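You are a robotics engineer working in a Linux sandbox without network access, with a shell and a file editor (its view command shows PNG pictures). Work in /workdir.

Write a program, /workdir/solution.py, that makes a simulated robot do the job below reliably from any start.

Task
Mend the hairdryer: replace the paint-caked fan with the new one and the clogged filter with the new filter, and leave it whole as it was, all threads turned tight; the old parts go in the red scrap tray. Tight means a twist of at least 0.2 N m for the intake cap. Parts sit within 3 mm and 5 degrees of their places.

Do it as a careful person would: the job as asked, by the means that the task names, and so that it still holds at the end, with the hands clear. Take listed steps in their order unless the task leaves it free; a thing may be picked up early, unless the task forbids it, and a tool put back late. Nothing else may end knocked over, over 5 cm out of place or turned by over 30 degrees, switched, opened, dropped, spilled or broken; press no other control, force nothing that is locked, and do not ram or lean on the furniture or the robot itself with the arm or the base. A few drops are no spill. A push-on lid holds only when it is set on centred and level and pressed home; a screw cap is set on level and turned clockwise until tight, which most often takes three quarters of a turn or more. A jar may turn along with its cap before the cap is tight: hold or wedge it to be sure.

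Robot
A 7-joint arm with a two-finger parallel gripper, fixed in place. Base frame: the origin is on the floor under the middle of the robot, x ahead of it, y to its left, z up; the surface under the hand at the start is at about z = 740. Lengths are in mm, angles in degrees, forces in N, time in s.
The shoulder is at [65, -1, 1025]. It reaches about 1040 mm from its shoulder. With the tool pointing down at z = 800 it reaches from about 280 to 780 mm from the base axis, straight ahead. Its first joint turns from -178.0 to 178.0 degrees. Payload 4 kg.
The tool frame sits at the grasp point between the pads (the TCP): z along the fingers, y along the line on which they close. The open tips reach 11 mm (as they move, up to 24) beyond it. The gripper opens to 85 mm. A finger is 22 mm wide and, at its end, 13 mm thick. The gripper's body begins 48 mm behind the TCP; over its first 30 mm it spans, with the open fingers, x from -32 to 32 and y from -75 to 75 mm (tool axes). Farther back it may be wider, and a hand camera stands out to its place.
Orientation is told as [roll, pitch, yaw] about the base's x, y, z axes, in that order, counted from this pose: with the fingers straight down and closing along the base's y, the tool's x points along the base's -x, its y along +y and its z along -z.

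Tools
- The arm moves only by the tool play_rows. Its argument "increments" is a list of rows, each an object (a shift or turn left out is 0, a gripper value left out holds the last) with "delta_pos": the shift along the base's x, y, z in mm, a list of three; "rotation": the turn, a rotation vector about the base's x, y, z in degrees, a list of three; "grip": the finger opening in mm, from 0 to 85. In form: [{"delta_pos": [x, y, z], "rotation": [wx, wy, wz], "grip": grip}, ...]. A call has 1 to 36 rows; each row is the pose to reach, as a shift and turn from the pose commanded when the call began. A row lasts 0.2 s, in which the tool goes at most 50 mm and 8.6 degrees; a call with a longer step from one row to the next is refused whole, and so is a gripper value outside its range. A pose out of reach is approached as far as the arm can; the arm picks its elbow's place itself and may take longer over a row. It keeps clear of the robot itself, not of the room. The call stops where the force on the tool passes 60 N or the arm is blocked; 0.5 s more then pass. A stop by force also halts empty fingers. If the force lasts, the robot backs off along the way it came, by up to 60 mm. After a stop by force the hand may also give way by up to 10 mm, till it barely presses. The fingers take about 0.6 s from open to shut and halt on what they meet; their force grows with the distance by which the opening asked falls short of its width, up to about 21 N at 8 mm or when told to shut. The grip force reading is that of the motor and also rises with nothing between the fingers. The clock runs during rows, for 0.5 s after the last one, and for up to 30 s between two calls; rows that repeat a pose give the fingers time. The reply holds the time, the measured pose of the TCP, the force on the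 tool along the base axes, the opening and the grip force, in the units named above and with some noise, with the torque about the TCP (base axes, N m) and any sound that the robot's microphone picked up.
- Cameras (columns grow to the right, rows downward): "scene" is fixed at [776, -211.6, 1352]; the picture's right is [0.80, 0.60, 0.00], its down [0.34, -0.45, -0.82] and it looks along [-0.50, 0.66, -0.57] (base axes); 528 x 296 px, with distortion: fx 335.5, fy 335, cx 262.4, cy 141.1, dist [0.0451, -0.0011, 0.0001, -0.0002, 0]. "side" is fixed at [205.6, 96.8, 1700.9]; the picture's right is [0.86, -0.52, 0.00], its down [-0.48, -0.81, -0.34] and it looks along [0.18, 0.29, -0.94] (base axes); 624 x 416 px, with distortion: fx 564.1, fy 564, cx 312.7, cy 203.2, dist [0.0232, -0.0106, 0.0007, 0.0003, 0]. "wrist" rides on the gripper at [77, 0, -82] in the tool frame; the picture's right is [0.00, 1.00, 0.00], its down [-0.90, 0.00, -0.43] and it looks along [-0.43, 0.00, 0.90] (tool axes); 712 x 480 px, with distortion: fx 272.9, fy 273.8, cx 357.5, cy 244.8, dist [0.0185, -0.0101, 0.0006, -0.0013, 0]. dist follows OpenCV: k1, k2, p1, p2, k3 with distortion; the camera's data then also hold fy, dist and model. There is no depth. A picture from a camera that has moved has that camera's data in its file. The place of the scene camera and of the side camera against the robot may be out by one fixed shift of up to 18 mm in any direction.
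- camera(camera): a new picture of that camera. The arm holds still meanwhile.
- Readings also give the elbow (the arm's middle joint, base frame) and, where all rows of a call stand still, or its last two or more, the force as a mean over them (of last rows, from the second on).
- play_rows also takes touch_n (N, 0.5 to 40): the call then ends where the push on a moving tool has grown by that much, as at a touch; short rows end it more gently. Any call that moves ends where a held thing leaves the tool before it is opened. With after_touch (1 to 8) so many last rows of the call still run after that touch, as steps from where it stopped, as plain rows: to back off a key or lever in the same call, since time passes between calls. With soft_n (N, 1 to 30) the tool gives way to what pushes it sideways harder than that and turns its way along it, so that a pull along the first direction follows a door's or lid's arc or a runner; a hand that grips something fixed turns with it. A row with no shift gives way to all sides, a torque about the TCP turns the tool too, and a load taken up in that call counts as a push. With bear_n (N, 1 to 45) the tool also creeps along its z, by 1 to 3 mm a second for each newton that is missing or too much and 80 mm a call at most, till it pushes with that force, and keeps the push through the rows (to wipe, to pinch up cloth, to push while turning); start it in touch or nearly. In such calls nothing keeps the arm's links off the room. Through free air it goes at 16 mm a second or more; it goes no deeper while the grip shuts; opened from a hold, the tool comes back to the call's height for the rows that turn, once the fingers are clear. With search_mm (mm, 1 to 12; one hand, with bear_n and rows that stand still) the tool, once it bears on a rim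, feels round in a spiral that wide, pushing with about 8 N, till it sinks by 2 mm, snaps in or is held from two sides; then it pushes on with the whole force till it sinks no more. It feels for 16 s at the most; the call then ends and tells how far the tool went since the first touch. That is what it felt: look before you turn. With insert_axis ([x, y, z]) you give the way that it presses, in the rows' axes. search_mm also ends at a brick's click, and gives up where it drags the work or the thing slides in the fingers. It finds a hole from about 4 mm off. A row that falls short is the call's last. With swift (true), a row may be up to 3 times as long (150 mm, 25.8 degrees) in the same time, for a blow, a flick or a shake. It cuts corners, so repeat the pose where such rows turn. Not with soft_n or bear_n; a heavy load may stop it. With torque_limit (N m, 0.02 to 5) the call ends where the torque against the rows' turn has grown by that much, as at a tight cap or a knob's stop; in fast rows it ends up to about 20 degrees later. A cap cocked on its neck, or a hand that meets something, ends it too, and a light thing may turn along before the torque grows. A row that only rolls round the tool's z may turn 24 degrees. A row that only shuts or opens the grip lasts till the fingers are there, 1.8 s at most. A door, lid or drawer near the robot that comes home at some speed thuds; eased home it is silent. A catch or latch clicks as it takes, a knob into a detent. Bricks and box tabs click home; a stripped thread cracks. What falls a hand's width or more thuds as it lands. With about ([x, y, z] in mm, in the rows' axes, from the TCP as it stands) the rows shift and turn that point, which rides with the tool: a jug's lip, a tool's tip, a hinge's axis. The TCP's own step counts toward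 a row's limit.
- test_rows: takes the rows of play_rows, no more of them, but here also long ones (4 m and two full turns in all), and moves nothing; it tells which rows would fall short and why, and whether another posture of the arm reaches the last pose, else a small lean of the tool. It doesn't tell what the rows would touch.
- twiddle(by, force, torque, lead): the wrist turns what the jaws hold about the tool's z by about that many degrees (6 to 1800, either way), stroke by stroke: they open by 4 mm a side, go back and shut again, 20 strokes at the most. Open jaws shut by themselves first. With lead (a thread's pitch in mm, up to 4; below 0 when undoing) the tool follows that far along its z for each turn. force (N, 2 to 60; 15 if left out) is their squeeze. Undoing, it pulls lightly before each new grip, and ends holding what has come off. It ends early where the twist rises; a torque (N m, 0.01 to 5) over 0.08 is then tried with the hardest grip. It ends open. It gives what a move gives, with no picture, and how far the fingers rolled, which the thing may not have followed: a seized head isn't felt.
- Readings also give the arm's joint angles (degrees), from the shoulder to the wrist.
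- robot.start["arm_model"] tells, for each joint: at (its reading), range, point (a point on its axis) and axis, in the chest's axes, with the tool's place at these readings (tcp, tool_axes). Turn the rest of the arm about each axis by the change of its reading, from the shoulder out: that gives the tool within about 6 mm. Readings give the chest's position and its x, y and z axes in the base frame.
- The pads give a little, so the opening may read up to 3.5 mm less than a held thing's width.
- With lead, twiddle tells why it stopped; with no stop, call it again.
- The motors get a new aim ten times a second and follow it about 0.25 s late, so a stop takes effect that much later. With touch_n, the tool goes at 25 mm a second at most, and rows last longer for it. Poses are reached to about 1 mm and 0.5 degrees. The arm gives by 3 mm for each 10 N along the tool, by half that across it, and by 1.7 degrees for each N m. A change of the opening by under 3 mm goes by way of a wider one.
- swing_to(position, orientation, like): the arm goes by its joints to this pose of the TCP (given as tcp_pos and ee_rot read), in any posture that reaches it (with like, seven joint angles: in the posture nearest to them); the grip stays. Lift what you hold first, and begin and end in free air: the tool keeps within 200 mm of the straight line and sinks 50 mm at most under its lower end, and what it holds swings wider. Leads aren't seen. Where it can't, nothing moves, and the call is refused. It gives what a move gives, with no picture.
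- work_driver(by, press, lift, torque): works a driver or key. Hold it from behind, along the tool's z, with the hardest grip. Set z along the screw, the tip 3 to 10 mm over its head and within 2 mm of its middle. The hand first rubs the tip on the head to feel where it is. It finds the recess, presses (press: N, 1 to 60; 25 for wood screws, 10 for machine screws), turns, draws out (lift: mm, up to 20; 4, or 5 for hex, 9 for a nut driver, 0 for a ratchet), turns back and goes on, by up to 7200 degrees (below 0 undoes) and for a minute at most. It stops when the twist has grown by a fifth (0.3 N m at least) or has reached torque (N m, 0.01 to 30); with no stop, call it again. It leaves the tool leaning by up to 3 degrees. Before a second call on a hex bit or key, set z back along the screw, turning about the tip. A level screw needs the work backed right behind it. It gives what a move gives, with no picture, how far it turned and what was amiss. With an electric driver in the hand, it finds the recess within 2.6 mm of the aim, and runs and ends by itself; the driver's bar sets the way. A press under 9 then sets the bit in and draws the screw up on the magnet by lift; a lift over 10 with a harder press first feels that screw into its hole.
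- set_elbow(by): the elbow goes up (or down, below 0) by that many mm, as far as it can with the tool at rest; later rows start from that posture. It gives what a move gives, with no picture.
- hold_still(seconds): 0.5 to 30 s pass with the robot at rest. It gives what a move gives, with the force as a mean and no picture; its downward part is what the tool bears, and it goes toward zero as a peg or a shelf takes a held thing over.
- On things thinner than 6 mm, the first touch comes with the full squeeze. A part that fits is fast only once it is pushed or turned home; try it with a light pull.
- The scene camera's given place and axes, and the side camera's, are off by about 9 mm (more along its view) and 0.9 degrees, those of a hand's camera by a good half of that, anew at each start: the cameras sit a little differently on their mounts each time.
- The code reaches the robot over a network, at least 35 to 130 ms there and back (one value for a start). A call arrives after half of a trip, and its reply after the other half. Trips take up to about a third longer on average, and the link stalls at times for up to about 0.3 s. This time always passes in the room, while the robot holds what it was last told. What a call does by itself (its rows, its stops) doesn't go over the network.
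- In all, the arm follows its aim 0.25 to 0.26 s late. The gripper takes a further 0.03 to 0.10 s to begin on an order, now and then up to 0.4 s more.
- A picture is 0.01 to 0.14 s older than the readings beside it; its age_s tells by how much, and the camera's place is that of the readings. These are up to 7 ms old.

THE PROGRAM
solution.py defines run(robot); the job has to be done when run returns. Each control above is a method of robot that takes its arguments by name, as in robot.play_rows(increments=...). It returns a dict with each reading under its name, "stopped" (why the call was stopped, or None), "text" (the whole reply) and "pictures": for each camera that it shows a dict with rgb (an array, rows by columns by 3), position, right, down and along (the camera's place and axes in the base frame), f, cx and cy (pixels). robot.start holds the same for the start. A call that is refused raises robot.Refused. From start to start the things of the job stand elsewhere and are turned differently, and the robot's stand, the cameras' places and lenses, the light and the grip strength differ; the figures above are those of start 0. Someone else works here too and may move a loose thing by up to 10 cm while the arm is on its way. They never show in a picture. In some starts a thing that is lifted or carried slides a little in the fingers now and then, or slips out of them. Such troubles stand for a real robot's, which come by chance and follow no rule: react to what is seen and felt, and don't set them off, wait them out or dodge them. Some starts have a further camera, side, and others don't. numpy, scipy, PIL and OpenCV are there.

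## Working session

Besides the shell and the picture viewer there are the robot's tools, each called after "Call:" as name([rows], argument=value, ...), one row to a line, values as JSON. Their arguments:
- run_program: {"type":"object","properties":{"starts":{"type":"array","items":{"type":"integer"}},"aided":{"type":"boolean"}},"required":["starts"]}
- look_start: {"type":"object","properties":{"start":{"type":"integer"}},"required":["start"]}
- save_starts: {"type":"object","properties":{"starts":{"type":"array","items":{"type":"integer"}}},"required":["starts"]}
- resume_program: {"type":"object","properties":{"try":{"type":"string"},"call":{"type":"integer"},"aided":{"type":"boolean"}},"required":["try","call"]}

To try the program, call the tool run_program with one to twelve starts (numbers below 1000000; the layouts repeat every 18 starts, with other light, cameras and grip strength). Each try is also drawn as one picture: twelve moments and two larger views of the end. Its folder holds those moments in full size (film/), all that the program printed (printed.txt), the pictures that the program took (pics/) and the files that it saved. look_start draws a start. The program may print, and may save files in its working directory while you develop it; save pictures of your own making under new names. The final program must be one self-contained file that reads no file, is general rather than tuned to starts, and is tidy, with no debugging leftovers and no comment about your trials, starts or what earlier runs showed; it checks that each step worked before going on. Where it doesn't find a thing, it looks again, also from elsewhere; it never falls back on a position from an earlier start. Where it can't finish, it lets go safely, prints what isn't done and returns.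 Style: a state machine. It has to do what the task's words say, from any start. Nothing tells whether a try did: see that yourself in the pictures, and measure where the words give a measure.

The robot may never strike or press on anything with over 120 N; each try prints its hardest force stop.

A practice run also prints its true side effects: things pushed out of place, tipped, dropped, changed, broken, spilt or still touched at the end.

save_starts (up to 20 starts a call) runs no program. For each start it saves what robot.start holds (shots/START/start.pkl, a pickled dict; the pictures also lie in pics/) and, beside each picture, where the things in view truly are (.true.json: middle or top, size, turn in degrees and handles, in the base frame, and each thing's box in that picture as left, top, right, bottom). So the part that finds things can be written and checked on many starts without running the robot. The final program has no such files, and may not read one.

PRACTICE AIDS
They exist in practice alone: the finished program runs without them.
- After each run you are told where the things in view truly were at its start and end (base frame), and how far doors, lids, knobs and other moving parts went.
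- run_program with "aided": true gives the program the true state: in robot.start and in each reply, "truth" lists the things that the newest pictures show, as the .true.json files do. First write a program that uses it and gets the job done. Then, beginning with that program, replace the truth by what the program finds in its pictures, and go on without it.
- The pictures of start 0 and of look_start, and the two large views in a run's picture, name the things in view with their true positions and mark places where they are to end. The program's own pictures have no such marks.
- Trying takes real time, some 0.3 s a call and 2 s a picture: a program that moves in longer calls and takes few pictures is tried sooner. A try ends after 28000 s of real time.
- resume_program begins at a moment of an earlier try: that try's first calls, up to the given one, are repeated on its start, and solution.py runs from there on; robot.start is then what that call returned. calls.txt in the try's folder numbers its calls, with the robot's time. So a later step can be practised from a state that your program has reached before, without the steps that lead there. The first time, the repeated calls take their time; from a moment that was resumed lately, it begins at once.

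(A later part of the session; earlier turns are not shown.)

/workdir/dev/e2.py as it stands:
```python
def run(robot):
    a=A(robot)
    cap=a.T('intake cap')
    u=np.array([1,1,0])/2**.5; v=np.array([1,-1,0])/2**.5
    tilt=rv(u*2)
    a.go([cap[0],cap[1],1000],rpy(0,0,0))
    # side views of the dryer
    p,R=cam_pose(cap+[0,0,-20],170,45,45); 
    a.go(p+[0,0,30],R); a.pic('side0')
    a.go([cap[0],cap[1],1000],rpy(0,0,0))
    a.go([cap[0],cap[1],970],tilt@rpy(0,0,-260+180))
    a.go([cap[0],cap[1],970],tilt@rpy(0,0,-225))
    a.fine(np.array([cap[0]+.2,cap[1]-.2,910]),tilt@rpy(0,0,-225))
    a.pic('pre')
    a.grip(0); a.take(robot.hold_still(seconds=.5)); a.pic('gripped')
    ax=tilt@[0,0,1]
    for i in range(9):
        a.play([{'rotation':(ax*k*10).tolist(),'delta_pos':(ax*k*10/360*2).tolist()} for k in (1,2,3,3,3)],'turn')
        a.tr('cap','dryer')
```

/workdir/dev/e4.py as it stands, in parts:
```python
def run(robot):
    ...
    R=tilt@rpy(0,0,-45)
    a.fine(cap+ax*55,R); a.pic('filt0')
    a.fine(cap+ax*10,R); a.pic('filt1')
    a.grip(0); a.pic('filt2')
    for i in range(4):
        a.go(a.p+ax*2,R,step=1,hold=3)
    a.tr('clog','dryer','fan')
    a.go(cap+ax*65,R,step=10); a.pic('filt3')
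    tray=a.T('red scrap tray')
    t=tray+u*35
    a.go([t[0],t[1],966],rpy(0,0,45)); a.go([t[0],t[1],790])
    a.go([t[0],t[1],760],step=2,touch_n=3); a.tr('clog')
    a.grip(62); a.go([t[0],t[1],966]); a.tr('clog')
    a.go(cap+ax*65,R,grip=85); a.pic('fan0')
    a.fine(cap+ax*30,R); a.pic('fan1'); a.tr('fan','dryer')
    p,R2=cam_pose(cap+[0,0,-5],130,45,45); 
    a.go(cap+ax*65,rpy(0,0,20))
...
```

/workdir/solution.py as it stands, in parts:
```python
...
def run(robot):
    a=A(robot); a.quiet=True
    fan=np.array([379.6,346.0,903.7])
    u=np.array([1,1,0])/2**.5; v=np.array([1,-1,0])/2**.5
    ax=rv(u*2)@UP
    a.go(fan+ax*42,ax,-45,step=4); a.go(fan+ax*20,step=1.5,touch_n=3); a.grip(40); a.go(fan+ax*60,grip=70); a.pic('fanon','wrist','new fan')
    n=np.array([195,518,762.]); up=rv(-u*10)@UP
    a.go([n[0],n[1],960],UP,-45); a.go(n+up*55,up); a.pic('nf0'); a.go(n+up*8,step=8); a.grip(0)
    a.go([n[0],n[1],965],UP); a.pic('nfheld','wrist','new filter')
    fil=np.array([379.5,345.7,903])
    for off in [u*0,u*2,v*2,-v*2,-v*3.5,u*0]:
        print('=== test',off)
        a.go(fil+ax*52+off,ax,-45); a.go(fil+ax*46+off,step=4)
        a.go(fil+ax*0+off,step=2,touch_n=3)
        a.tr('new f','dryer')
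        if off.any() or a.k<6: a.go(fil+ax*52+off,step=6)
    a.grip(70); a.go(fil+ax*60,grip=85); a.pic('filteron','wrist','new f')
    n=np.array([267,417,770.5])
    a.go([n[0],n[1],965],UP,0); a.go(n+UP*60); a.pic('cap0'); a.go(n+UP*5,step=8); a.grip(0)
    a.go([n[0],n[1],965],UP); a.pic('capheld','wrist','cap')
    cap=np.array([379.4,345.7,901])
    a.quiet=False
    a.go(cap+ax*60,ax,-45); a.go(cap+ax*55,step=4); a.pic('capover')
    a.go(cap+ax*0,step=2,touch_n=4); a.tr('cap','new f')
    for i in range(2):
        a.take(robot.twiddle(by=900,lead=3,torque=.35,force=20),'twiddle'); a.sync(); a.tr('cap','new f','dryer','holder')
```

View /workdir/pics/z.png

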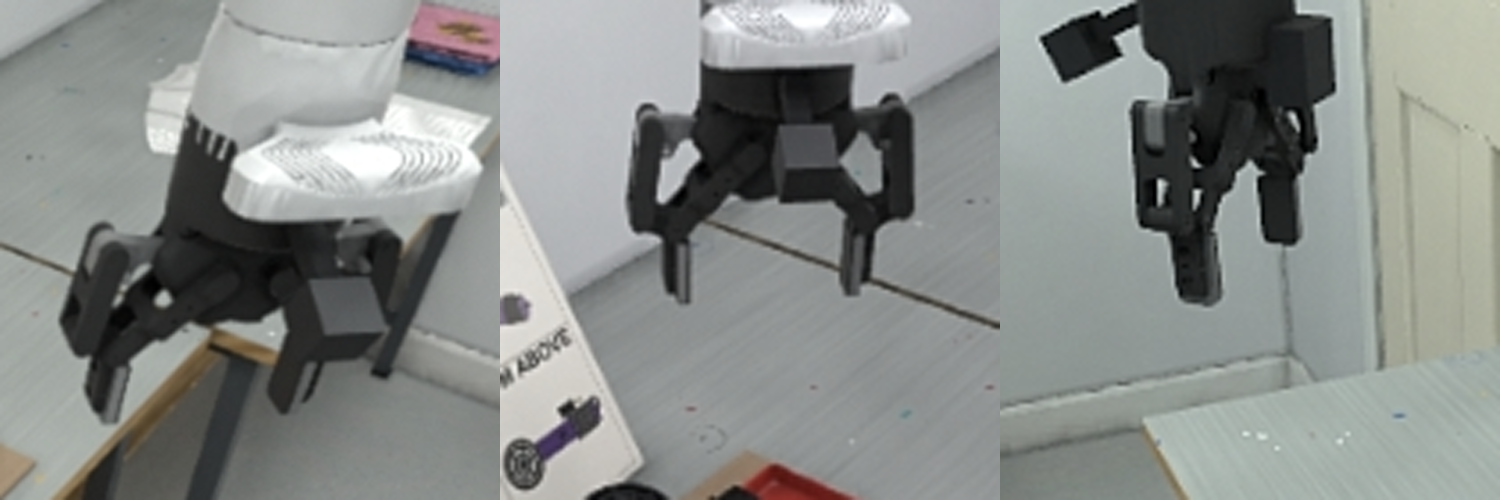

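View /workdir/runs/009_start0/film.png

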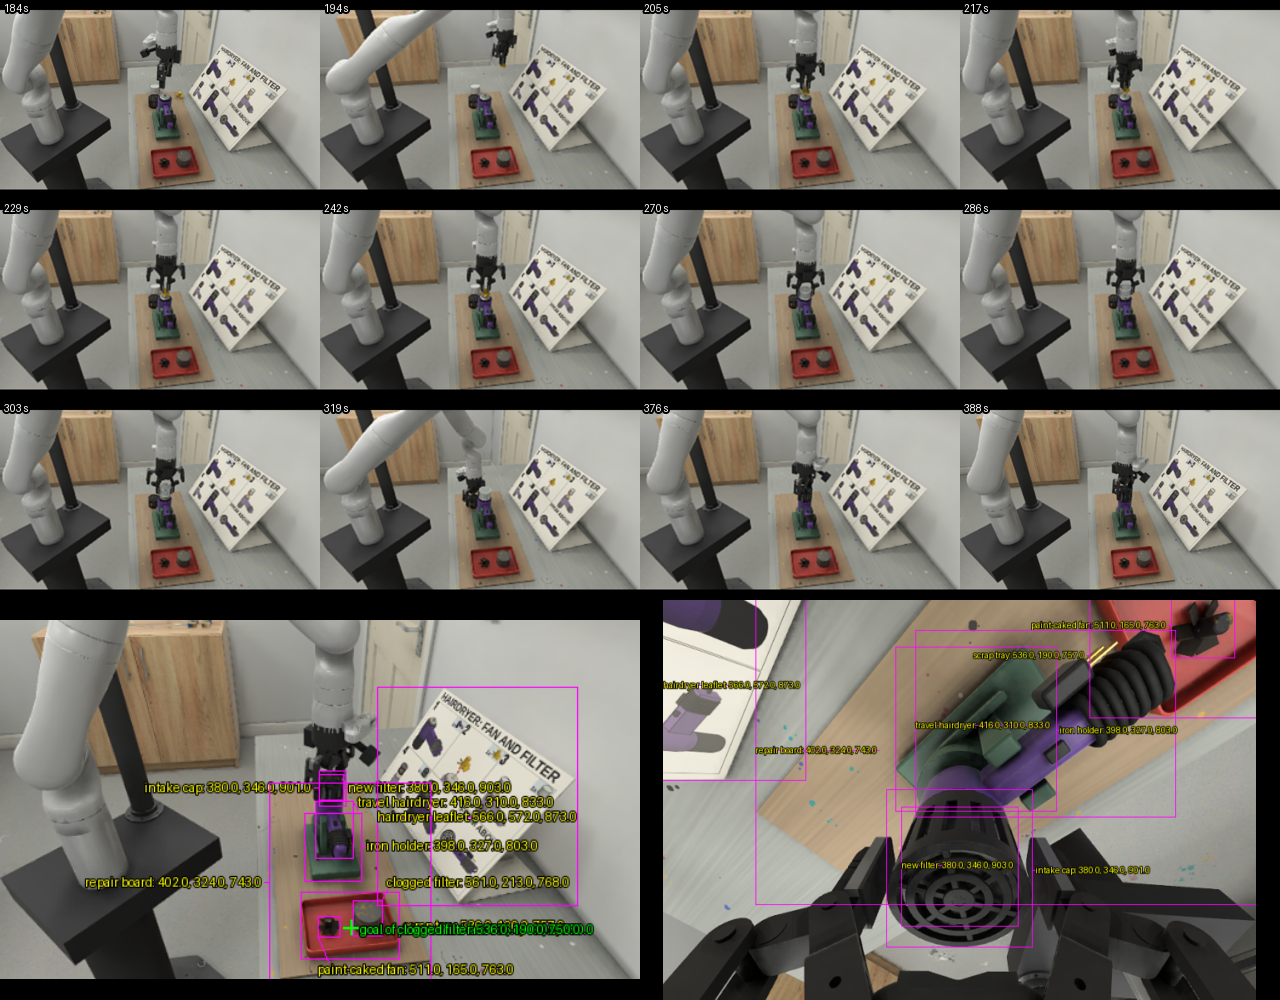

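```bash
cd /workdir; mkdir -p src; cat > src/a_geom.py <<'E'
import itertools
from dataclasses import dataclass

import cv2
import numpy as np
from scipy.optimize import least_squares
from scipy.spatial.transform import Rotation

# ---------------------------------------------------------------- geometry

X, Y, UP = np.eye(3)
TOOL_DOWN = np.diag([-1.0, 1.0, -1.0])


class Trouble(Exception):
    """A step did not work; the state machine decides what to do about it."""


def norm(v):
    return float(np.linalg.norm(v))


def unit(v):
    return np.asarray(v, float) / norm(v)


def wrap(angle, period=360.0):
    return (angle + period / 2) % period - period / 2


def turn(vector):
    """Rotation matrix of a rotation vector in degrees."""
    return cv2.Rodrigues(np.radians(np.asarray(vector, float)))[0]


def turn_vector(matrix):
    return Rotation.from_matrix(matrix).as_rotvec(degrees=True)


def angle_between(a, b):
    return float(np.degrees(np.arctan2(norm(np.cross(a, b)), np.dot(a, b))))


def tip_over(start, end):
    """The shortest rotation that takes one direction to another."""
    axis = np.cross(start, end)
    if norm(axis) < 1e-9:
        return np.eye(3) if np.dot(start, end) > 0 else turn(180 * X)
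    return turn(unit(axis) * angle_between(start, end))


def heading(v):
    return float(np.degrees(np.arctan2(v[1], v[0])))


def level(angle):
    return np.array([np.cos(np.radians(angle)), np.sin(np.radians(angle)), 0.0])


@dataclass(frozen=True)
class Frame:
    """A place and three axes (the matrix's columns). A part's z runs from its foot to its top."""
    pos: np.ndarray
    axes: np.ndarray

    @staticmethod
    def standing(pos, up=UP, spin=0.0):
        return Frame(np.asarray(pos, float), tip_over(UP, unit(up)) @ turn(UP * spin))

    @property
    def z(self):
        return self.axes[:, 2]

    def __matmul__(self, other):
        return Frame(self.pos + self.axes @ other.pos, self.axes @ other.axes)

    def inverse(self):
        return Frame(-self.axes.T @ self.pos, self.axes.T)

    def points(self, local):
        return self.pos + np.asarray(local, float) @ self.axes.T

    def local(self, points):
        return (np.asarray(points, float) - self.pos) @ self.axes

    def shifted(self, by):
        return Frame(self.pos + by, self.axes)

    def along(self, distance):
        return self.shifted(self.z * distance)

    def spun(self, angle):
        return Frame(self.pos, self.axes @ turn(UP * angle))

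    def nudged(self, change):
        """Shifted by the first three numbers and turned by the last three, in its own axes."""
        return self @ Frame(np.asarray(change[:3], float), turn(change[3:6]))


E
cat > src/b_arm.py <<'E'
# ---------------------------------------------------------------- the arm

class Arm:
    """Moves the tool between frames and keeps track of the pose that was last commanded."""

    WRIST_TURN = 155.0

    def __init__(self, robot):
        self.robot = robot
        model = robot.start["arm_model"]
        joints = np.array(model["point"])
        self.shoulder = np.array([*joints[0, :2], joints[1, 2]]) + robot.start["chest position"]
        self.span = norm(joints[3] - joints[1]) + norm(joints[5] - joints[3])
        self.tool_length = norm(model["tcp"] - joints[5])
        self.note(robot.start)
        self.aim = self.tool

    def note(self, reply):
        self.reply = reply
        axes = Rotation.from_euler("xyz", reply["ee_rot"], degrees=True).as_matrix() @ TOOL_DOWN
        self.tool = Frame(np.array(reply["tcp_pos"], float), axes)
        self.opening = reply["gripper_width"]
        return reply

    def bearing(self, pos):
        return heading(pos - self.shoulder)

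    def wrist_turn(self, tool):
        """About what the last joint reads in this pose with the elbow up."""
        flat = tip_over(-tool.z, UP) @ tool.axes @ TOOL_DOWN
        return wrap(heading(flat[:, 0]) - self.bearing(tool.pos) + 180)

    def spare_reach(self, tool):
        return self.span - norm(tool.along(-self.tool_length).pos - self.shoulder)

    def within_reach(self, tool, spare=18.0, pivot=None):
        """The pose, leant outward about the pivot by as much as the arm's length asks."""
        pivot = tool.pos if pivot is None else pivot
        lean = turn(2.0 * np.cross(level(self.bearing(tool.pos)), UP))
        for _ in range(25):
            if self.spare_reach(tool) >= spare:
                break
            tool = Frame(pivot + lean @ (tool.pos - pivot), lean @ tool.axes)
        return tool

    def path(self, goal, step):
        """Poses from the aim to the goal, turning the way round that the last joint allows."""
        start = self.aim
        last_joint = self.reply["joint angles"][6]
        now = last_joint + wrap(self.wrist_turn(start) - last_joint)
        yaw = now + self.bearing(start.pos) - 180
        swing = self.wrist_turn(goal) + self.bearing(goal.pos) - 180 - yaw
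        if abs(wrap(swing)) < 12:
            swing = wrap(swing)
        degrees = abs(swing) + 1.15 * angle_between(start.z, goal.z)
        count = int(max(1, np.ceil(norm(goal.pos - start.pos) / step), np.ceil(degrees / 8)))
        return [Frame(start.pos + (goal.pos - start.pos) * t,
                      Frame.standing(UP, -start.z * (1 - t) - goal.z * t, yaw + swing * t).axes @ TOOL_DOWN)
                for t in np.arange(1, count + 1) / count]

    def play(self, poses, grip=None, **options):
        """One call. Returns why it stopped, or None."""
        rows = [{"delta_pos": (p.pos - self.aim.pos).tolist(),
                 "rotation": turn_vector(p.axes @ self.aim.axes.T).tolist()} for p in poses]
        if grip is not None:
            rows = [dict(row, grip=float(grip)) for row in rows]
        stopped = self.note(self.robot.play_rows(increments=rows, **options))["stopped"]
        if not stopped:
            self.aim = poses[-1]
        elif "touch_n" in options and norm(poses[-1].pos - self.aim.pos) > 1:
            way = unit(poses[-1].pos - self.aim.pos)
            self.aim = self.aim.shifted(way * np.dot(self.tool.pos - self.aim.pos, way))
        else:
            self.aim = self.tool
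        return stopped

    def follow(self, poses, grip=None, **options):
        while poses:
            count = 1
            while count < min(len(poses), 36) and norm(turn_vector(poses[count].axes @ self.aim.axes.T)) < 165:
                count += 1
            stopped = self.play(poses[:count], grip, **options)
            if stopped:
                return stopped
            poses = poses[count:]
        return None

    def move(self, goal, step=35.0, grip=None):
        """A move through free air."""
        stopped = self.follow(self.path(goal, step), grip)
        if stopped:
            raise Trouble(f"a move was stopped: {stopped}")

    def settle(self, goal, step=8.0, tolerance=0.6):
        """A move that ends within the tolerance of the goal, if the joints' friction lets it."""
        self.move(goal, step)
        for _ in range(3):
            miss = goal.pos - self.tool.pos
            if norm(miss) <= tolerance or norm(miss) > 6:
                break
            self.play([self.aim.shifted(0.8 * miss)])

    def feel(self, shift, push=3.0, step=2.0):
        """Shifts the tool until it touches something. Tells whether it did."""
        count = int(np.ceil(norm(shift) / step))
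        poses = [self.aim.shifted(shift * (i + 1) / count) for i in range(count)]
        stopped = self.follow(poses, touch_n=push)
        if stopped and "force" not in stopped:
            raise Trouble(f"a careful move was stopped: {stopped}")
        return bool(stopped)

    def grip(self, opening):
        self.play([self.aim], grip=opening)
        return self.opening

    def twiddle(self, **arguments):
        self.note(self.robot.twiddle(**arguments))
        self.aim = self.tool
        return self.reply


E
cat > dev/logrobot.py <<'E'
import pickle as _pk, time as _time
class LogRobot:
    """development wrapper: logs every call and indexes the pictures"""
    def __init__(s,r):
        s._r=r; s.start=r.start; s.Refused=r.Refused; s.n=0; s.truth={}; s.tag=''; s.index=[]; s.seen=set(); s.f=open('log.txt','w')
        s._keep(r.start,'start')
    def log(s,*a): print(*a,file=s.f,flush=True)
    def _keep(s,rep,name):
        for t in rep.get('truth') or []: s.truth[t['name']]=t
        if 'truth' in rep: s.seen={t['name'] for t in rep['truth']}
        if rep.get('pictures'):
            s.index.append({'call':s.n,'tag':s.tag,'rep':{k:v for k,v in rep.items() if k!='pictures'},'pics':{c:{k:v for k,v in p.items() if k!='rgb'} for c,p in rep['pictures'].items()}})
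            _pk.dump(s.index,open('index.pkl','wb'))
    def __getattr__(s,name):
        fn=getattr(s._r,name)
        def call(**k):
            rep=fn(**k); s.n+=1; s._keep(rep,name)
            extra=[l for l in rep['text'].split('\n') if not l.startswith(('clock','tcp_pos','ee_rot','force:','wrist_torque','gripper_width','finger_force','joint angles','elbow','chest','joints allow','taken','mean force'))]
            arg={a:(len(b) if a=='increments' else b) for a,b in k.items()}
            if name=='camera': s.log(s.n,'CAM',k['camera'],len(s.index)-1,s.tag)
            elif 'tcp_pos' in rep: s.log(s.n,name[:4],str(list(arg.values()) if name=='play_rows' and len(arg)==1 else arg).replace('increments','n'),f"t={rep['clock']} p={rep['tcp_pos']} r={rep['ee_rot']} F={rep.get('mean force',rep['force'])} w={rep['gripper_width']} j4={rep['joint angles'][3]} j7={rep['joint angles'][6]}",' | '.join(e[:110] for e in extra))
            else: s.log(s.n,name,rep['text'])
            return rep
        return call
E
cat > dev/aided.py <<'E'
def hand_spheres(w):
    tip=24-13*(w/85)**2.2
    S=[]
    for sy in (-1,1):
        for x in (-4.5,4.5):
            for z in (tip-6.5,tip-18,tip-30): S.append((x,sy*(w/2+6.5),z,7.5))
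        S+=[(0,sy*(w/2+12),tip-48,17),(0,sy*(47+.17*w),-48,15),(0,sy*(47+.17*w),-72,15),(58,sy*28,-150,28)]
    S+=[(0,0,-80,36)]+[(0,0,z,44) for z in (-115,-155,-200,-250,-300)]+[(84,0,-96,25),(-42,0,-120,20)]
    return np.array(S,float)
def seg_dist(P,a,b):
    d=b-a; t=np.clip((P-a)@d/(d@d),0,1); return np.linalg.norm(P-a-t[:,None]*d,axis=1)
def run(robot):
    robot=LogRobot(robot); arm=Arm(robot); log=robot.log
    def T(n):
        t=robot.truth[n]; return np.array(t.get('centre',t.get('top')),float)
    def pic(tag,*names):
        robot.tag=tag; arm.note(robot.camera(camera='wrist'))
        for n in names:
            t=robot.truth.get(n); log('    TRUE',n,t and (t.get('centre'),t['yaw'],t.get('tilt')),'' if n in robot.seen else 'UNSEEN','in tool',np.round(arm.tool.local(T(n)),1) if t else '')
    u=unit([1,1,0]); v=unit([1,-1,0]); ax=turn(u*2)@UP
    cap0=T('intake cap'); SAFE=968
    def clearance(tool,w,skip):
        S=hand_spheres(w); P=tool.points(S[:,:3]); r=S[:,3]
        L=np.c_[(P-cap0)@v,(P-cap0)@u,P[:,2]]
        d=[(140-L[:,1])*.81+(L[:,2]-740)*.59-r]
        if skip!='dryer':
            d+=[seg_dist(L,np.array([0,0,790.]),np.array([0,0,895.]))-32-r, seg_dist(L,np.array([30,0,850.]),np.array([115,0,848.]))-28-r,seg_dist(L,np.array([0,0,750.]),np.array([60,0,750.]))-55-r]
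        for n in ('new fan','new filter','intake cap','clogged filter'):
            if n!=skip and T(n)[2]<850: d.append(np.linalg.norm(P-T(n),axis=1)-(23 if 'fan' in n else 34)-r)
        return np.min(d)
    def above(t): return arm.within_reach(Frame(np.array([*t.pos[:2],max(SAFE,t.pos[2])]),t.axes))
    def choose(cands,w,skip):
        best=None
        for t,pen in cands:
            sp=arm.spare_reach(t.shifted(UP*45)); wt=arm.wrist_turn(t)
            if sp<6 or abs(wt)>155: continue
            c=min(clearance(t,w,skip),clearance(t.shifted(UP*40),w,skip))
            sc=min(c,20)-pen-max(0,20-sp)*.5-abs(wt-arm.wrist_turn(arm.aim))*.02-max(0,abs(wt)-130)*.1
            if best is None or sc>best[0]: best=(sc,t,c,sp,pen)
        log('   choose clear %.0f spare %.0f pen %.1f'%best[2:]); return best[1]
    def travel(t,grip=None):
        if arm.aim.pos[2]<SAFE-12: arm.move(above(arm.aim))
        arm.move(above(t),grip=grip)
    def true_frame(n):
        t=robot.truth[n]; c=T(n); up=UP
        if c[2]>850: up=ax
        elif t['tilt']>3:
            a,b=(c-cap0)@v,(c-cap0)@u
            d=-v if -a-238>abs(b)-125 else u*np.sign(b)
            up=turn(np.cross(UP,d)*t['tilt'])@UP
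        return Frame.standing(c,up,t['yaw'])
    G={'fan':(7,17.5,36,14),'filter':(5,6,68,48),'cap':(4,0,80,58)}
    def grasps(F,kind,leans=(0,8,-8,15,-15,22,-22,30,-30)):
        h,d,_,_=G[kind]
        for s in range(0,360,15):
            for th in leans:
                dd=d+(11*np.sin(np.radians(abs(th))) if kind!='cap' else 0)
                yield Frame(F.along(h).pos,F.spun(s).axes@turn(Y*th)@TOOL_DOWN).along(-dd),abs(th)*.5
    def pick(n,kind,on_dryer=False):
        log('== pick',n)
        for attempt in range(3):
            g=choose(grasps(true_frame(n),kind,(0,) if on_dryer else (0,8,-8,15,-15,22,-22,30,-30)),G[kind][2],'dryer' if on_dryer else n)
            c0=T(n)
            travel(g,G[kind][2]); pic(n+' far',n)
            if not on_dryer: arm.move(g.shifted(UP*45)); pic(n+' near',n)
            if norm(T(n)-c0)>3: print('MOVED',n,c0,T(n),robot.truth[n]['tilt']); continue
            if on_dryer: arm.move(g.shifted(ax*30))
            arm.settle(g); w=arm.grip(0); pic(n+' gripped',n)
            if abs(w-G[kind][3])>3: raise Trouble(f'width {w}')
            return arm.tool.inverse()@true_frame(n)
    def held(n,h0,tag):
        pic(n+' '+tag,n); c=arm.tool.local(T(n))
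        if norm(c-h0.pos)>1.8: print('SLID',n,tag,np.round(c-h0.pos,1),robot.truth[n]['tilt'],n in robot.seen)
        return Frame(c,h0.axes) if norm(c-h0.pos)>1.8 else h0
    def put(n,kind,h,c,skip,spins=range(0,360,15),up=UP,spin0=0,lift=45):
        log('== put',n)
        F=Frame.standing(c,up,spin0)
        g=choose((((F.spun(s)@h.inverse()),0) for s in spins),G[kind][2],skip)
        F=g@h
        travel(g); h=held(n,h,'over'); g=F@h.inverse()
        if skip=='dryer': arm.settle(g.shifted(up*lift),step=20); pic(n+' aligned',n)
        else: arm.move(g.shifted(up*10))
        t=arm.feel(-up*((lift if skip=='dryer' else 10)+6)); log('   left',t,round((arm.tool.pos-g.pos)@up,1))
        if skip=='dryer': print(n,'seat left',round((arm.tool.pos-g.pos)@up,1))
        return g
    def leave(n,kind,up=UP):
        arm.grip(G[kind][2]); arm.move(arm.aim.shifted(up*45)); pic(n+' left',n)
    try:
        b=arm.bearing(cap0); look=np.array([*cap0[:2],790.])-v*40
        for wt,ln,z in [(140,(0,0),1050),(70,(18,0),1030),(0,(0,15),1010),(-80,(-18,0),1030)]:
            up=turn(level(b)*ln[0]+np.cross(level(b),UP)*ln[1])@UP
            t=Frame(look+up*(z-790),Frame.standing(UP,up,b-180+wt).axes@TOOL_DOWN)
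            t=arm.within_reach(t,25,look)
            arm.move(t); pic('calib')
        pick('intake cap','cap',True); h=arm.tool.inverse()@true_frame('intake cap')
        r=arm.twiddle(by=-1000,lead=-3,force=20); print('undo',r['stopped'],r['fingers rolled'])
        arm.move(arm.aim.shifted(ax*(cap0[2]+4+50-arm.aim.pos[2])),step=10); h=held('intake cap',h,'held')
        spots=[cap0+v*a+u*c_ for a in range(-200,-90,15) for c_ in range(-80,81,20)]
        park=max(spots,key=lambda s:min(min(norm((s-T(n))[:2]) for n in('new fan','new filter')),norm((s-cap0)[:2])-20,110)-.05*norm(s[:2]-arm.shoulder[:2])).copy(); park[2]=770.5
        put('intake cap','cap',h,park,'intake cap'); leave('intake cap','cap')
        for n,kind,side,z in (('clogged filter','filter',-1,768.5),('paint-caked fan','fan',1,763)):
            if n not in robot.truth:
                travel(Frame(cap0+UP*60,Frame.standing(UP,UP,b-90).axes@TOOL_DOWN)); pic('oldfan',n)
            if kind=='fan': fan0=true_frame(n)
            else: fil0=true_frame(n)
            h=pick(n,kind,True); arm.move(arm.aim.shifted(ax*(45 if kind=='filter' else 25)),step=8); h=held(n,h,'held')
            c=T('red scrap tray')+u*35*side; c[2]=z
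            put(n,kind,h,c,n); leave(n,kind)
        h=pick('new fan','fan'); arm.move(arm.aim.shifted(UP*40),step=15); h=held('new fan',h,'held')
        put('new fan','fan',h,fan0.pos,'dryer',range(0,360,60),ax,-45,20); leave('new fan','fan',ax)
        h=pick('new filter','filter'); arm.move(arm.aim.shifted(UP*40),step=15); h=held('new filter',h,'held')
        put('new filter','filter',h,fil0.pos,'dryer',range(0,360,15),ax,0,38); leave('new filter','filter',ax)
        h=pick('intake cap','cap'); arm.move(arm.aim.shifted(UP*40),step=15); h=held('intake cap',h,'held')
        put('intake cap','cap',h,cap0,'dryer',range(0,360,15),ax,0,50)
        r=arm.twiddle(by=900,lead=3,torque=.35,force=20); print('tight',r['stopped'],r['fingers rolled'])
        leave('intake cap','cap',ax)
    except Trouble as e:
        print('TROUBLE',robot.tag,str(e)[:200]); robot.hold_still(seconds=2); pic('trouble',*robot.truth)
        arm.move(above(arm.aim)); pic('trouble'); robot.camera(camera='scene')
E
cat src/a_geom.py src/b_arm.py dev/logrobot.py dev/aided.py > solution.py; python3 -c "import solution"
```

```text
(no output)
```

Call:
run_program(starts=[1], aided=true)

```text
start 1: the program crashed; ended at 3 s after 2 calls; force stops 0; side effects: none; picture: runs/010_start1/film.png
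truly, at the start (base frame, mm): new fan middle [291.0, 556.0, 759.0], turned -154.0 degrees; new filter middle [443.0, 726.0, 764.0], turned -57.0 degrees; intake cap middle [485.0, 523.0, 901.0], turned -45.0 degrees; clogged filter middle [485.0, 523.0, 903.0], turned -45.0 degrees; red scrap tray top [642.0, 366.0, 750.0], turned -45.0 degrees
truly, at the end (base frame, mm): new fan middle [291.0, 556.0, 759.0], turned -154.0 degrees; new filter middle [443.0, 726.0, 764.0], turned -57.0 degrees; intake cap middle [485.0, 523.0, 901.0], turned -45.0 degrees; clogged filter middle [485.0, 523.0, 903.0], turned -45.0 degrees; red scrap tray top [642.0, 366.0, 750.0], turned -45.0 degrees; travel hairdryer middle [521.0, 487.0, 833.0], turned -45.0 degrees; iron holder middle [504.0, 504.0, 803.0], turned -45.0 degrees; repair board middle [508.0, 501.0, 743.0], turned -45.0 degrees; scrap tray middle [642.0, 366.0, 757.0], turned -45.0 degrees; hairdryer leaflet middle [696.0, 783.0, 873.0], turned -46.0 degrees
Traceback (most recent call last):
  File "solution.py", line 338, in run
    arm.move(t); pic('calib')
                 ~~~^^^^^^^^^
  File "solution.py", line 261, in pic
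    robot.tag=tag; arm.note(robot.camera(camera='wrist'))
                   ~~~~~~~~^^^^^^^^^^^^^^^^^^^^^^^^^^^^^^
  File "solution.py", line 119, in note
    axes = Rotation.from_euler("xyz", reply["ee_rot"], degrees=True).as_matrix() @ TOOL_DOWN
                                      ~~~~~^^^^^^^^^^
KeyError: 'ee_rot'
```

```bash
cd /workdir/runs/010_start1; grep -v CAM log.txt | cut -c1-200 | awk 'NR<45'; ls pics | wc -l
```

```text
1 play [10] t=2.6 p=[441.5, 529.1, 1048.5] r=[4.1, -4.2, 10.9] F=[0.2, 0.0, 0.7] w=85.5 j4=33.8 j7=136.9 
8
```

```bash
cd /workdir; sed -i "s/arm.note(robot.camera(camera='wrist'))/robot.camera(camera='wrist')/" dev/aided.py; sed -i "s/s.index.append({'call':s.n,/s.index.append({'last':getattr(s,'last',None),'call':s.n,/; s/        if 'truth' in rep: s.seen=/        if 'tcp_pos' in rep: s.last={k:v for k,v in rep.items() if k not in('pictures','truth')}\n        if 'truth' in rep: s.seen=/" dev/logrobot.py; cat src/a_geom.py src/b_arm.py dev/logrobot.py dev/aided.py > solution.py
```

```text
(no output)
```

Call:
run_program(starts=[1,5,14,16], aided=true)

```text
start 1: the program ran to its end; ended at 210 s after 129 calls; force stops 0; side effects: none; picture: runs/011_start1/film.png
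truly, at the start (base frame, mm): new fan middle [291.0, 556.0, 759.0], turned -154.0 degrees; new filter middle [443.0, 726.0, 764.0], turned -57.0 degrees; intake cap middle [485.0, 523.0, 901.0], turned -45.0 degrees; clogged filter middle [485.0, 523.0, 903.0], turned -45.0 degrees; red scrap tray top [642.0, 366.0, 750.0], turned -45.0 degrees
truly, at the end (base frame, mm): new fan middle [486.0, 516.0, 909.0], turned -169.0 degrees; new filter middle [486.0, 522.0, 908.0], turned -65.0 degrees; intake cap middle [486.0, 523.0, 905.0], turned 20.0 degrees; paint-caked fan middle [665.0, 388.0, 763.0], turned 180.0 degrees; clogged filter middle [616.0, 338.0, 768.0], turned -59.0 degrees; red scrap tray top [640.0, 363.0, 750.0], turned -45.0 degrees; travel hairdryer middle [521.0, 487.0, 833.0], turned -45.0 degrees; iron holder middle [504.0, 504.0, 803.0], turned -45.0 degrees; repair board middle [508.0, 501.0, 743.0], turned -45.0 degrees; scrap tray middle [640.0, 363.0, 757.0], turned -45.0 degrees; hairdryer leaflet middle [696.0, 783.0, 873.0], turned -46.0 degrees
undo it has come off its thread and is still held -611.0
new fan seat left 10.7
new filter seat left 5.3
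intake cap seat left 47.0
tight the grip shut on nothing 160.0

start 5: the program ran to its end; ended at 263 s after 138 calls; force stops 0; side effects: none; picture: runs/011_start5/film.png
truly, at the start (base frame, mm): new fan middle [155.0, 471.0, 757.0], turned -82.0 degrees; new filter middle [349.0, 477.0, 764.0], turned -87.0 degrees; intake cap middle [379.0, 346.0, 901.0], turned -45.0 degrees; clogged filter middle [379.0, 346.0, 903.0], turned -45.0 degrees; red scrap tray top [536.0, 189.0, 750.0], turned -45.0 degrees; travel hairdryer middle [415.0, 310.0, 833.0], turned -45.0 degrees; iron holder middle [398.0, 327.0, 803.0], turned -45.0 degrees; repair board middle [402.0, 324.0, 743.0], turned -45.0 degrees
truly, at the end (base frame, mm): new fan middle [379.0, 346.0, 904.0], turned -104.0 degrees; new filter middle [379.0, 346.0, 903.0], turned -104.0 degrees; intake cap middle [379.0, 346.0, 901.0], turned -116.0 degrees; paint-caked fan middle [559.0, 212.0, 763.0], turned 60.0 degrees; clogged filter middle [509.0, 165.0, 768.0], turned -75.0 degrees; red scrap tray top [536.0, 189.0, 750.0], turned -45.0 degrees; travel hairdryer middle [416.0, 311.0, 833.0], turned -44.0 degrees; iron holder middle [398.0, 327.0, 803.0], turned -45.0 degrees; repair board middle [402.0, 324.0, 743.0], turned -45.0 degrees; scrap tray middle [536.0, 189.0, 757.0], turned -45.0 degrees; hairdryer leaflet middle [640.0, 498.0, 873.0], turned -56.0 degrees
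undo it has come off its thread and is still held -661.0
new fan seat left 0.1
new filter seat left 0.3
intake cap seat left 7.3
tight the twist at the wrist rose to the torque asked for 722.0

start 14: the program ran to its end; ended at 246 s after 134 calls; force stops 0; side effects: none; picture: runs/011_start14/film.png
truly, at the start (base frame, mm): new fan middle [543.0, 378.0, 759.0], turned -55.0 degrees; new filter middle [492.0, 441.0, 764.0], turned 129.0 degrees; intake cap middle [450.0, 346.0, 901.0], turned -45.0 degrees; clogged filter middle [450.0, 346.0, 903.0], turned -45.0 degrees; red scrap tray top [607.0, 189.0, 750.0], turned -45.0 degrees; scrap tray middle [607.0, 189.0, 757.0], turned -45.0 degrees; travel hairdryer middle [486.0, 310.0, 833.0], turned -45.0 degrees
truly, at the end (base frame, mm): new fan middle [450.0, 346.0, 904.0], turned -44.0 degrees; new filter middle [449.0, 346.0, 903.0], turned 121.0 degrees; intake cap middle [450.0, 346.0, 901.0], turned 91.0 degrees; paint-caked fan middle [632.0, 215.0, 763.0], turned 60.0 degrees; clogged filter middle [582.0, 164.0, 768.0], turned -60.0 degrees; red scrap tray top [607.0, 190.0, 750.0], turned -45.0 degrees; travel hairdryer middle [486.0, 311.0, 833.0], turned -44.0 degrees; iron holder middle [469.0, 327.0, 803.0], turned -45.0 degrees; repair board middle [472.0, 324.0, 743.0], turned -45.0 degrees; scrap tray middle [607.0, 190.0, 757.0], turned -45.0 degrees; hairdryer leaflet middle [654.0, 569.0, 873.0], turned -45.0 degrees
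undo it has come off its thread and is still held -651.0
new fan seat left -0.8
new filter seat left 0.6
intake cap seat left 3.7
tight the twist at the wrist rose to the torque asked for 512.0

start 16: the program ran to its end; ended at 210 s after 129 calls; force stops 0; side effects: none; picture: runs/011_start16/film.png
truly, at the start (base frame, mm): new fan middle [233.0, 662.0, 759.0], turned -165.0 degrees; new filter middle [325.0, 684.0, 764.0], turned -138.0 degrees; intake cap middle [450.0, 559.0, 901.0], turned -45.0 degrees; clogged filter middle [450.0, 558.0, 903.0], turned -45.0 degrees; red scrap tray top [607.0, 402.0, 750.0], turned -45.0 degrees
truly, at the end (base frame, mm): new fan middle [451.0, 559.0, 904.0], turned -165.0 degrees; new filter middle [451.0, 558.0, 903.0], turned -179.0 degrees; intake cap middle [451.0, 559.0, 905.0], turned -30.0 degrees; paint-caked fan middle [629.0, 423.0, 763.0], turned -179.0 degrees; clogged filter middle [579.0, 373.0, 768.0], turned -60.0 degrees; red scrap tray top [604.0, 398.0, 750.0], turned -45.0 degrees; travel hairdryer middle [486.0, 523.0, 833.0], turned -45.0 degrees; iron holder middle [469.0, 540.0, 803.0], turned -45.0 degrees; repair board middle [472.0, 536.0, 743.0], turned -45.0 degrees; hairdryer leaflet middle [609.0, 751.0, 873.0], turned -48.0 degrees; scrap tray middle [604.0, 398.0, 757.0], turned -45.0 degrees
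undo it has come off its thread and is still held -611.0
SLID intake cap held [-1.8 -0.4  1.1] 2 True
new fan seat left -0.9
new filter seat left 0.6
SLID intake cap over [-2.3  0.4 -1.1] 3 True
intake cap seat left 44.8
tight the grip shut on nothing 210.0
```

```bash
cd /workdir/runs/; ls; 
```

```text
002_start1
003_start0
004_start0
005_start0
006_start0
007_start0
008_start0
009_start0
010_start1
011_start1
011_start14
011_start16
011_start5
```

```bash
cd /workdir/runs/; cat > /workdir/dev/sl.sh <<'E'
# show log: sl.sh run 'start pattern' nlines
grep -v ' CAM ' /workdir/runs/$1/log.txt | grep -m1 -A$3 -- "$2" | sed 's/stopped: stopped in row/STOP/; s/the force on the tool changed by as much as was asked.*/touch/; s/, /,/g' | cut -c1-170
E
chmod +x /workdir/dev/sl.sh; /workdir/dev/sl.sh 011_start1 '== put new fan' 14; grep -v CAM 011_start1/log.txt | tail -18 | cut -c1-190| sed 's/, /,/g'; /workdir/dev/sl.sh 011_start1 '== put clog' 22
```

```text
== put new fan
   choose clear 144 spare 15 pen 0.0
76 play [5] t=134.3 p=[291.4,555.4,968.0] r=[-0.1,0.1,-93.7] F=[0.2,1.4,-1.6] w=14.1 j4=55.4 j7=16.1 
77 play [6] t=136.1 p=[488.1,523.2,968.9] r=[-0.9,3.0,-104.7] F=[0.0,0.2,0.2] w=14.1 j4=30.2 j7=24.1 
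    TRUE new fan ([488.0,524.0,944.0],-165.0,3)  in tool [-0.6  0.1 24.9]
79 play [1] t=137.1 p=[489.3,522.8,948.1] r=[-1.6,1.2,-104.7] F=[0.9,0.5,0.5] w=14.1 j4=28.1 j7=24.2 
80 play [1] t=137.9 p=[487.1,522.2,948.9] r=[-1.6,1.2,-104.7] F=[-0.7,0.1,-0.7] w=14.1 j4=29.2 j7=24.1 
    TRUE new fan ([486.0,522.0,925.0],-165.0,3)  in tool [-1.  -0.3 23.9]
82 play {'n': 14,'touch_n': 3.0} t=140.2 p=[485.1,522.4,939.1] r=[-1.6,1.2,-104.7] F=[0.8,0.2,0.8] w=14.1 j4=31.6 j7=23.9 stopped in row 8: touch
   left True 10.7
83 play [1] t=141.2 p=[485.1,521.5,938.9] r=[-1.6,1.2,-104.7] F=[0.22,-0.07,-0.28] w=36.3 j4=32.0 j7=23.9 
84 play [2] t=142.4 p=[487.8,520.7,983.0] r=[-1.6,1.2,-104.7] F=[0.1,0.1,0.5] w=36.3 j4=20.8 j7=24.4 
    TRUE new fan ([480.0,521.0,909.0],-165.0,27)  in tool [-3.2 -5.6 74.1]
== pick new filter
   choose clear 27 spare 25 pen 11.0
115 play [3] t=177.0 p=[385.6,622.2,814.2] r=[0.0,0.1,-118.9] F=[0.0,-0.6,0.2] w=58.0 j4=31.2 j7=-2.4 
    TRUE intake cap ([386.0,623.0,811.0],-164.0,0)  in tool [ 0.9 -0.   3.2]
== put intake cap
   choose clear 88 spare 23 pen 0.0
117 play [5] t=178.7 p=[385.4,621.1,966.9] r=[0.0,5.9,-118.8] F=[0.0,-0.1,-0.4] w=58.0 j4=27.3 j7=-2.2 
118 play [5] t=180.3 p=[485.5,522.5,968.3] r=[-2.2,1.9,-134.8] F=[-0.6,0.3,-0.1] w=58.0 j4=30.9 j7=-5.7 
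    TRUE intake cap ([486.0,523.0,965.0],-180.0,3)  in tool [0.6 0.1 3.3]
120 play [1] t=181.2 p=[487.0,521.5,956.3] r=[-1.9,0.2,-134.8] F=[0.1,0.8,0.6] w=58.0 j4=27.9 j7=-5.5 
121 play [1] t=182.0 p=[485.7,521.7,954.5] r=[-1.9,0.2,-134.8] F=[0.7,0.3,0.5] w=58.0 j4=28.5 j7=-5.6 
122 play [1] t=182.8 p=[486.8,521.3,954.7] r=[-1.9,0.2,-134.8] F=[-0.8,-0.5,-0.3] w=58.0 j4=28.1 j7=-5.5 
123 play [1] t=183.6 p=[485.8,521.6,954.4] r=[-1.9,0.2,-134.8] F=[0.8,-1.1,-0.4] w=58.0 j4=28.5 j7=-5.6 
    TRUE intake cap ([486.0,522.0,951.0],-180.0,2)  in tool [ 0.4 -0.   3.4]
125 play {'n': 28,'touch_n': 3.0} t=185.1 p=[486.1,521.6,952.1] r=[-1.8,0.4,-134.9] F=[0.5,-0.1,1.3] w=58.0 j4=29.6 j7=-5.7 stopped in row 4: the force on the tool changed by as much 
   left True 47.0
126 twid {'by': 900,'lead': 3,'torque': 0.35,'force': 20} t=207.0 p=[485.7,522.8,953.8] r=[-1.8,1.0,-114.6] F=[-0.22,-0.11,1.93] w=0.0 j4=28.8 j7=13.7 fingers rolled: 160.0 | stroke
127 play [1] t=208.4 p=[485.4,522.9,952.8] r=[-1.8,1.0,-114.6] F=[0.19,-0.21,0.19] w=80.6 j4=28.9 j7=13.7 
128 play [2] t=209.5 p=[486.7,522.3,998.1] r=[-1.8,1.0,-114.6] F=[0.1,-0.1,0.3] w=80.6 j4=15.1 j7=14.2 
    TRUE intake cap ([486.0,523.0,905.0],20.0,2)  in tool [-1.3  2.  93.1]
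== put clogged filter
   choose clear 36 spare 72 pen 0.0
38 play [7] t=92.4 p=[615.8,341.3,967.8] r=[0.1,0.0,-14.6] F=[0.2,0.0,0.1] w=48.5 j4=36.0 j7=129.7 
    TRUE clogged filter ([616.0,341.0,957.0],-59.0,0)  in tool [-0.3 -0.3 10.8]
40 play [6] t=94.3 p=[618.6,341.4,789.2] r=[0.1,-0.2,-14.6] F=[1.0,0.0,-0.2] w=48.5 j4=53.2 j7=127.9 
41 play {'n': 8,'touch_n': 3.0} t=96.3 p=[617.9,341.5,779.6] r=[0.0,-0.1,-14.7] F=[-0.1,-0.7,0.5] w=48.5 j4=53.5 j7=127.7 stopped in row 7: touch
   left True -0.2
42 play [1] t=97.3 p=[617.9,341.4,779.5] r=[0.0,0.0,-14.7] F=[0.34,-0.1,0.0] w=68.1 j4=53.5 j7=127.7 
43 play [2] t=98.3 p=[616.6,340.3,825.3] r=[0.0,0.0,-14.7] F=[-0.1,1.2,-0.9] w=68.1 j4=52.0 j7=128.0 
    TRUE clogged filter ([616.0,338.0,768.0],-59.0,0)  in tool [-0.  -2.4 57.3]
== pick paint-caked fan
   choose clear 147 spare 14 pen 0.0
45 play [5] t=100.0 p=[617.9,341.1,968.1] r=[0.0,0.0,-14.6] F=[0.6,0.2,-0.2] w=68.1 j4=35.2 j7=129.9 
46 play [7] t=102.0 p=[487.8,522.3,970.8] r=[2.8,0.2,-0.2] F=[1.0,0.0,-0.4] w=36.5 j4=29.0 j7=125.6 
    TRUE paint-caked fan ([486.0,523.0,904.0],-45.0,2)  in tool [ 1.6 -2.6 66.8]
48 play [1] t=103.0 p=[487.8,522.1,961.2] r=[1.5,1.4,-0.1] F=[0.6,-0.2,0.3] w=36.5 j4=25.3 j7=126.2 
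49 play [4] t=104.4 p=[487.0,522.9,928.5] r=[1.4,1.5,-0.2] F=[0.3,0.0,-0.5] w=36.5 j4=31.6 j7=125.4 
50 play [1] t=105.2 p=[487.0,522.1,929.2] r=[1.5,1.4,-0.2] F=[0.5,0.5,-0.4] w=36.5 j4=32.1 j7=125.3 
51 play [1] t=106.0 p=[487.0,522.1,929.3] r=[1.5,1.4,-0.2] F=[0.0,-0.8,0.4] w=36.5 j4=32.1 j7=125.3 
52 play [1] t=106.8 p=[485.8,522.3,928.0] r=[1.5,1.4,-0.2] F=[1.4,-0.4,0.3] w=36.5 j4=32.6 j7=125.2 
53 play [1] t=108.0 p=[486.0,523.2,928.5] r=[1.5,1.4,-0.2] F=[-0.01,-0.14,0.47] w=13.8 j4=32.1 j7=125.2 
    TRUE paint-caked fan ([486.0,524.0,904.0],-44.0,2)  in tool [-0.6  0.2 24.5]
55 play [4] t=109.5 p=[486.2,522.2,952.2] r=[1.5,1.5,-0.1] F=[-0.3,0.4,-0.4] w=13.8 j4=27.8 j7=125.7 
```

```bash
cd /workdir; cat > dev/data.py <<'E'
import pickle,glob,cv2,numpy as np,os
def load(run):
    d=f'/workdir/runs/{run}' if not run.startswith('/') else run
    idx=pickle.load(open(d+'/index.pkl','rb'))
    files={c:sorted(glob.glob(f'{d}/pics/*_{c}.png'),key=lambda f:int(os.path.basename(f).split('_')[0])) for c in('wrist','scene','side')}
    k={c:0 for c in files}
    for e in idx:
        for c,p in e['pics'].items():
            p['file']=files[c][k[c]] if k[c]<len(files[c]) else None; k[c]+=1
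        e['truth']={t['name']:t for t in e['rep'].get('truth') or []}
    return idx
def pic(e,c='wrist'):
    p=dict(e['pics'][c]); p['rgb']=cv2.imread(p['file'])[:,:,::-1].copy(); return p
def sheet(ims,cols,name='z',size=None):
    ims=[i if size is None else cv2.resize(i,size,interpolation=cv2.INTER_AREA) for i in ims]
    while len(ims)%cols: ims.append(ims[0]*0)
    cv2.imwrite(f'/workdir/pics/{name}.png',np.vstack([np.hstack(ims[i:i+cols]) for i in range(0,len(ims),cols)])[:,:,::-1])
def label(im,t,y=14): cv2.putText(im,str(t),(3,y),0,.5,(255,0,0),1,cv2.LINE_AA); return im
E
cd dev; python3 -c "
from data import *
idx=load('011_start5'); print(len(idx),len(glob.glob('/workdir/runs/011_start5/pics/*wrist.png')), idx[1]['rep'].keys(), idx[1]['rep']['text'], idx[1]['pics'])
print([ (i,e['tag']) for i,e in enumerate(idx)])
sheet([label(cv2.resize(pic(idx[i])['rgb'],(475,320),interpolation=cv2.INTER_AREA),idx[i]['tag']) for i in (1,2,3,4,5,8,20,21,22,24,25,27)],3)"
```

```text
41 41 dict_keys(['stopped', 'text', 'taken', 'truth']) taken {'wrist': {'position': array([ 274.6,  361.9, 1130.3]), 'right': array([-0.1216,  0.9926, -0.0011]), 'down': array([0.8964, 0.1103, 0.4293]), 'along': array([ 0.4263,  0.0512, -0.9031]), 'f': 272.9, 'cx': 357.5, 'cy': 244.8, 'fy': 273.8, 'dist': array([ 0.0185, -0.0101,  0.0006, -0.0013,  0.    ]), 'model': 'radial', 'age_s': 0.029, 'file': '/workdir/runs/011_start5/pics/002_wrist.png'}}
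[(0, ''), (1, 'calib'), (2, 'calib'), (3, 'calib'), (4, 'calib'), (5, 'intake cap far'), (6, 'intake cap gripped'), (7, 'intake cap held'), (8, 'intake cap over'), (9, 'intake cap left'), (10, 'clogged filter far'), (11, 'clogged filter gripped'), (12, 'clogged filter held'), (13, 'clogged filter over'), (14, 'clogged filter left'), (15, 'paint-caked fan far'), (16, 'paint-caked fan gripped'), (17, 'paint-caked fan held'), (18, 'paint-caked fan over'), (19, 'paint-caked fan left'), (20, 'new fan far'), (21, 'new fan near'), (22, 'new fan gripped'), (23, 'new fan held'), (24, 'new fan over'), (25, 'new fan aligned'), (26, 'new fan left'), (27, 'new filter far'), (28, 'new filter near'), (29, 'new filter gripped'), (30, 'new filter held'), (31, 'new filter over'), (32, 'new filter aligned'), (33, 'new filter left'), (34, 'intake cap far'), (35, 'intake cap near'), (36, 'intake cap gripped'), (37, 'intake cap held'), (38, 'intake cap over'), (39, 'intake cap aligned'), (40, 'intake cap left')]
```

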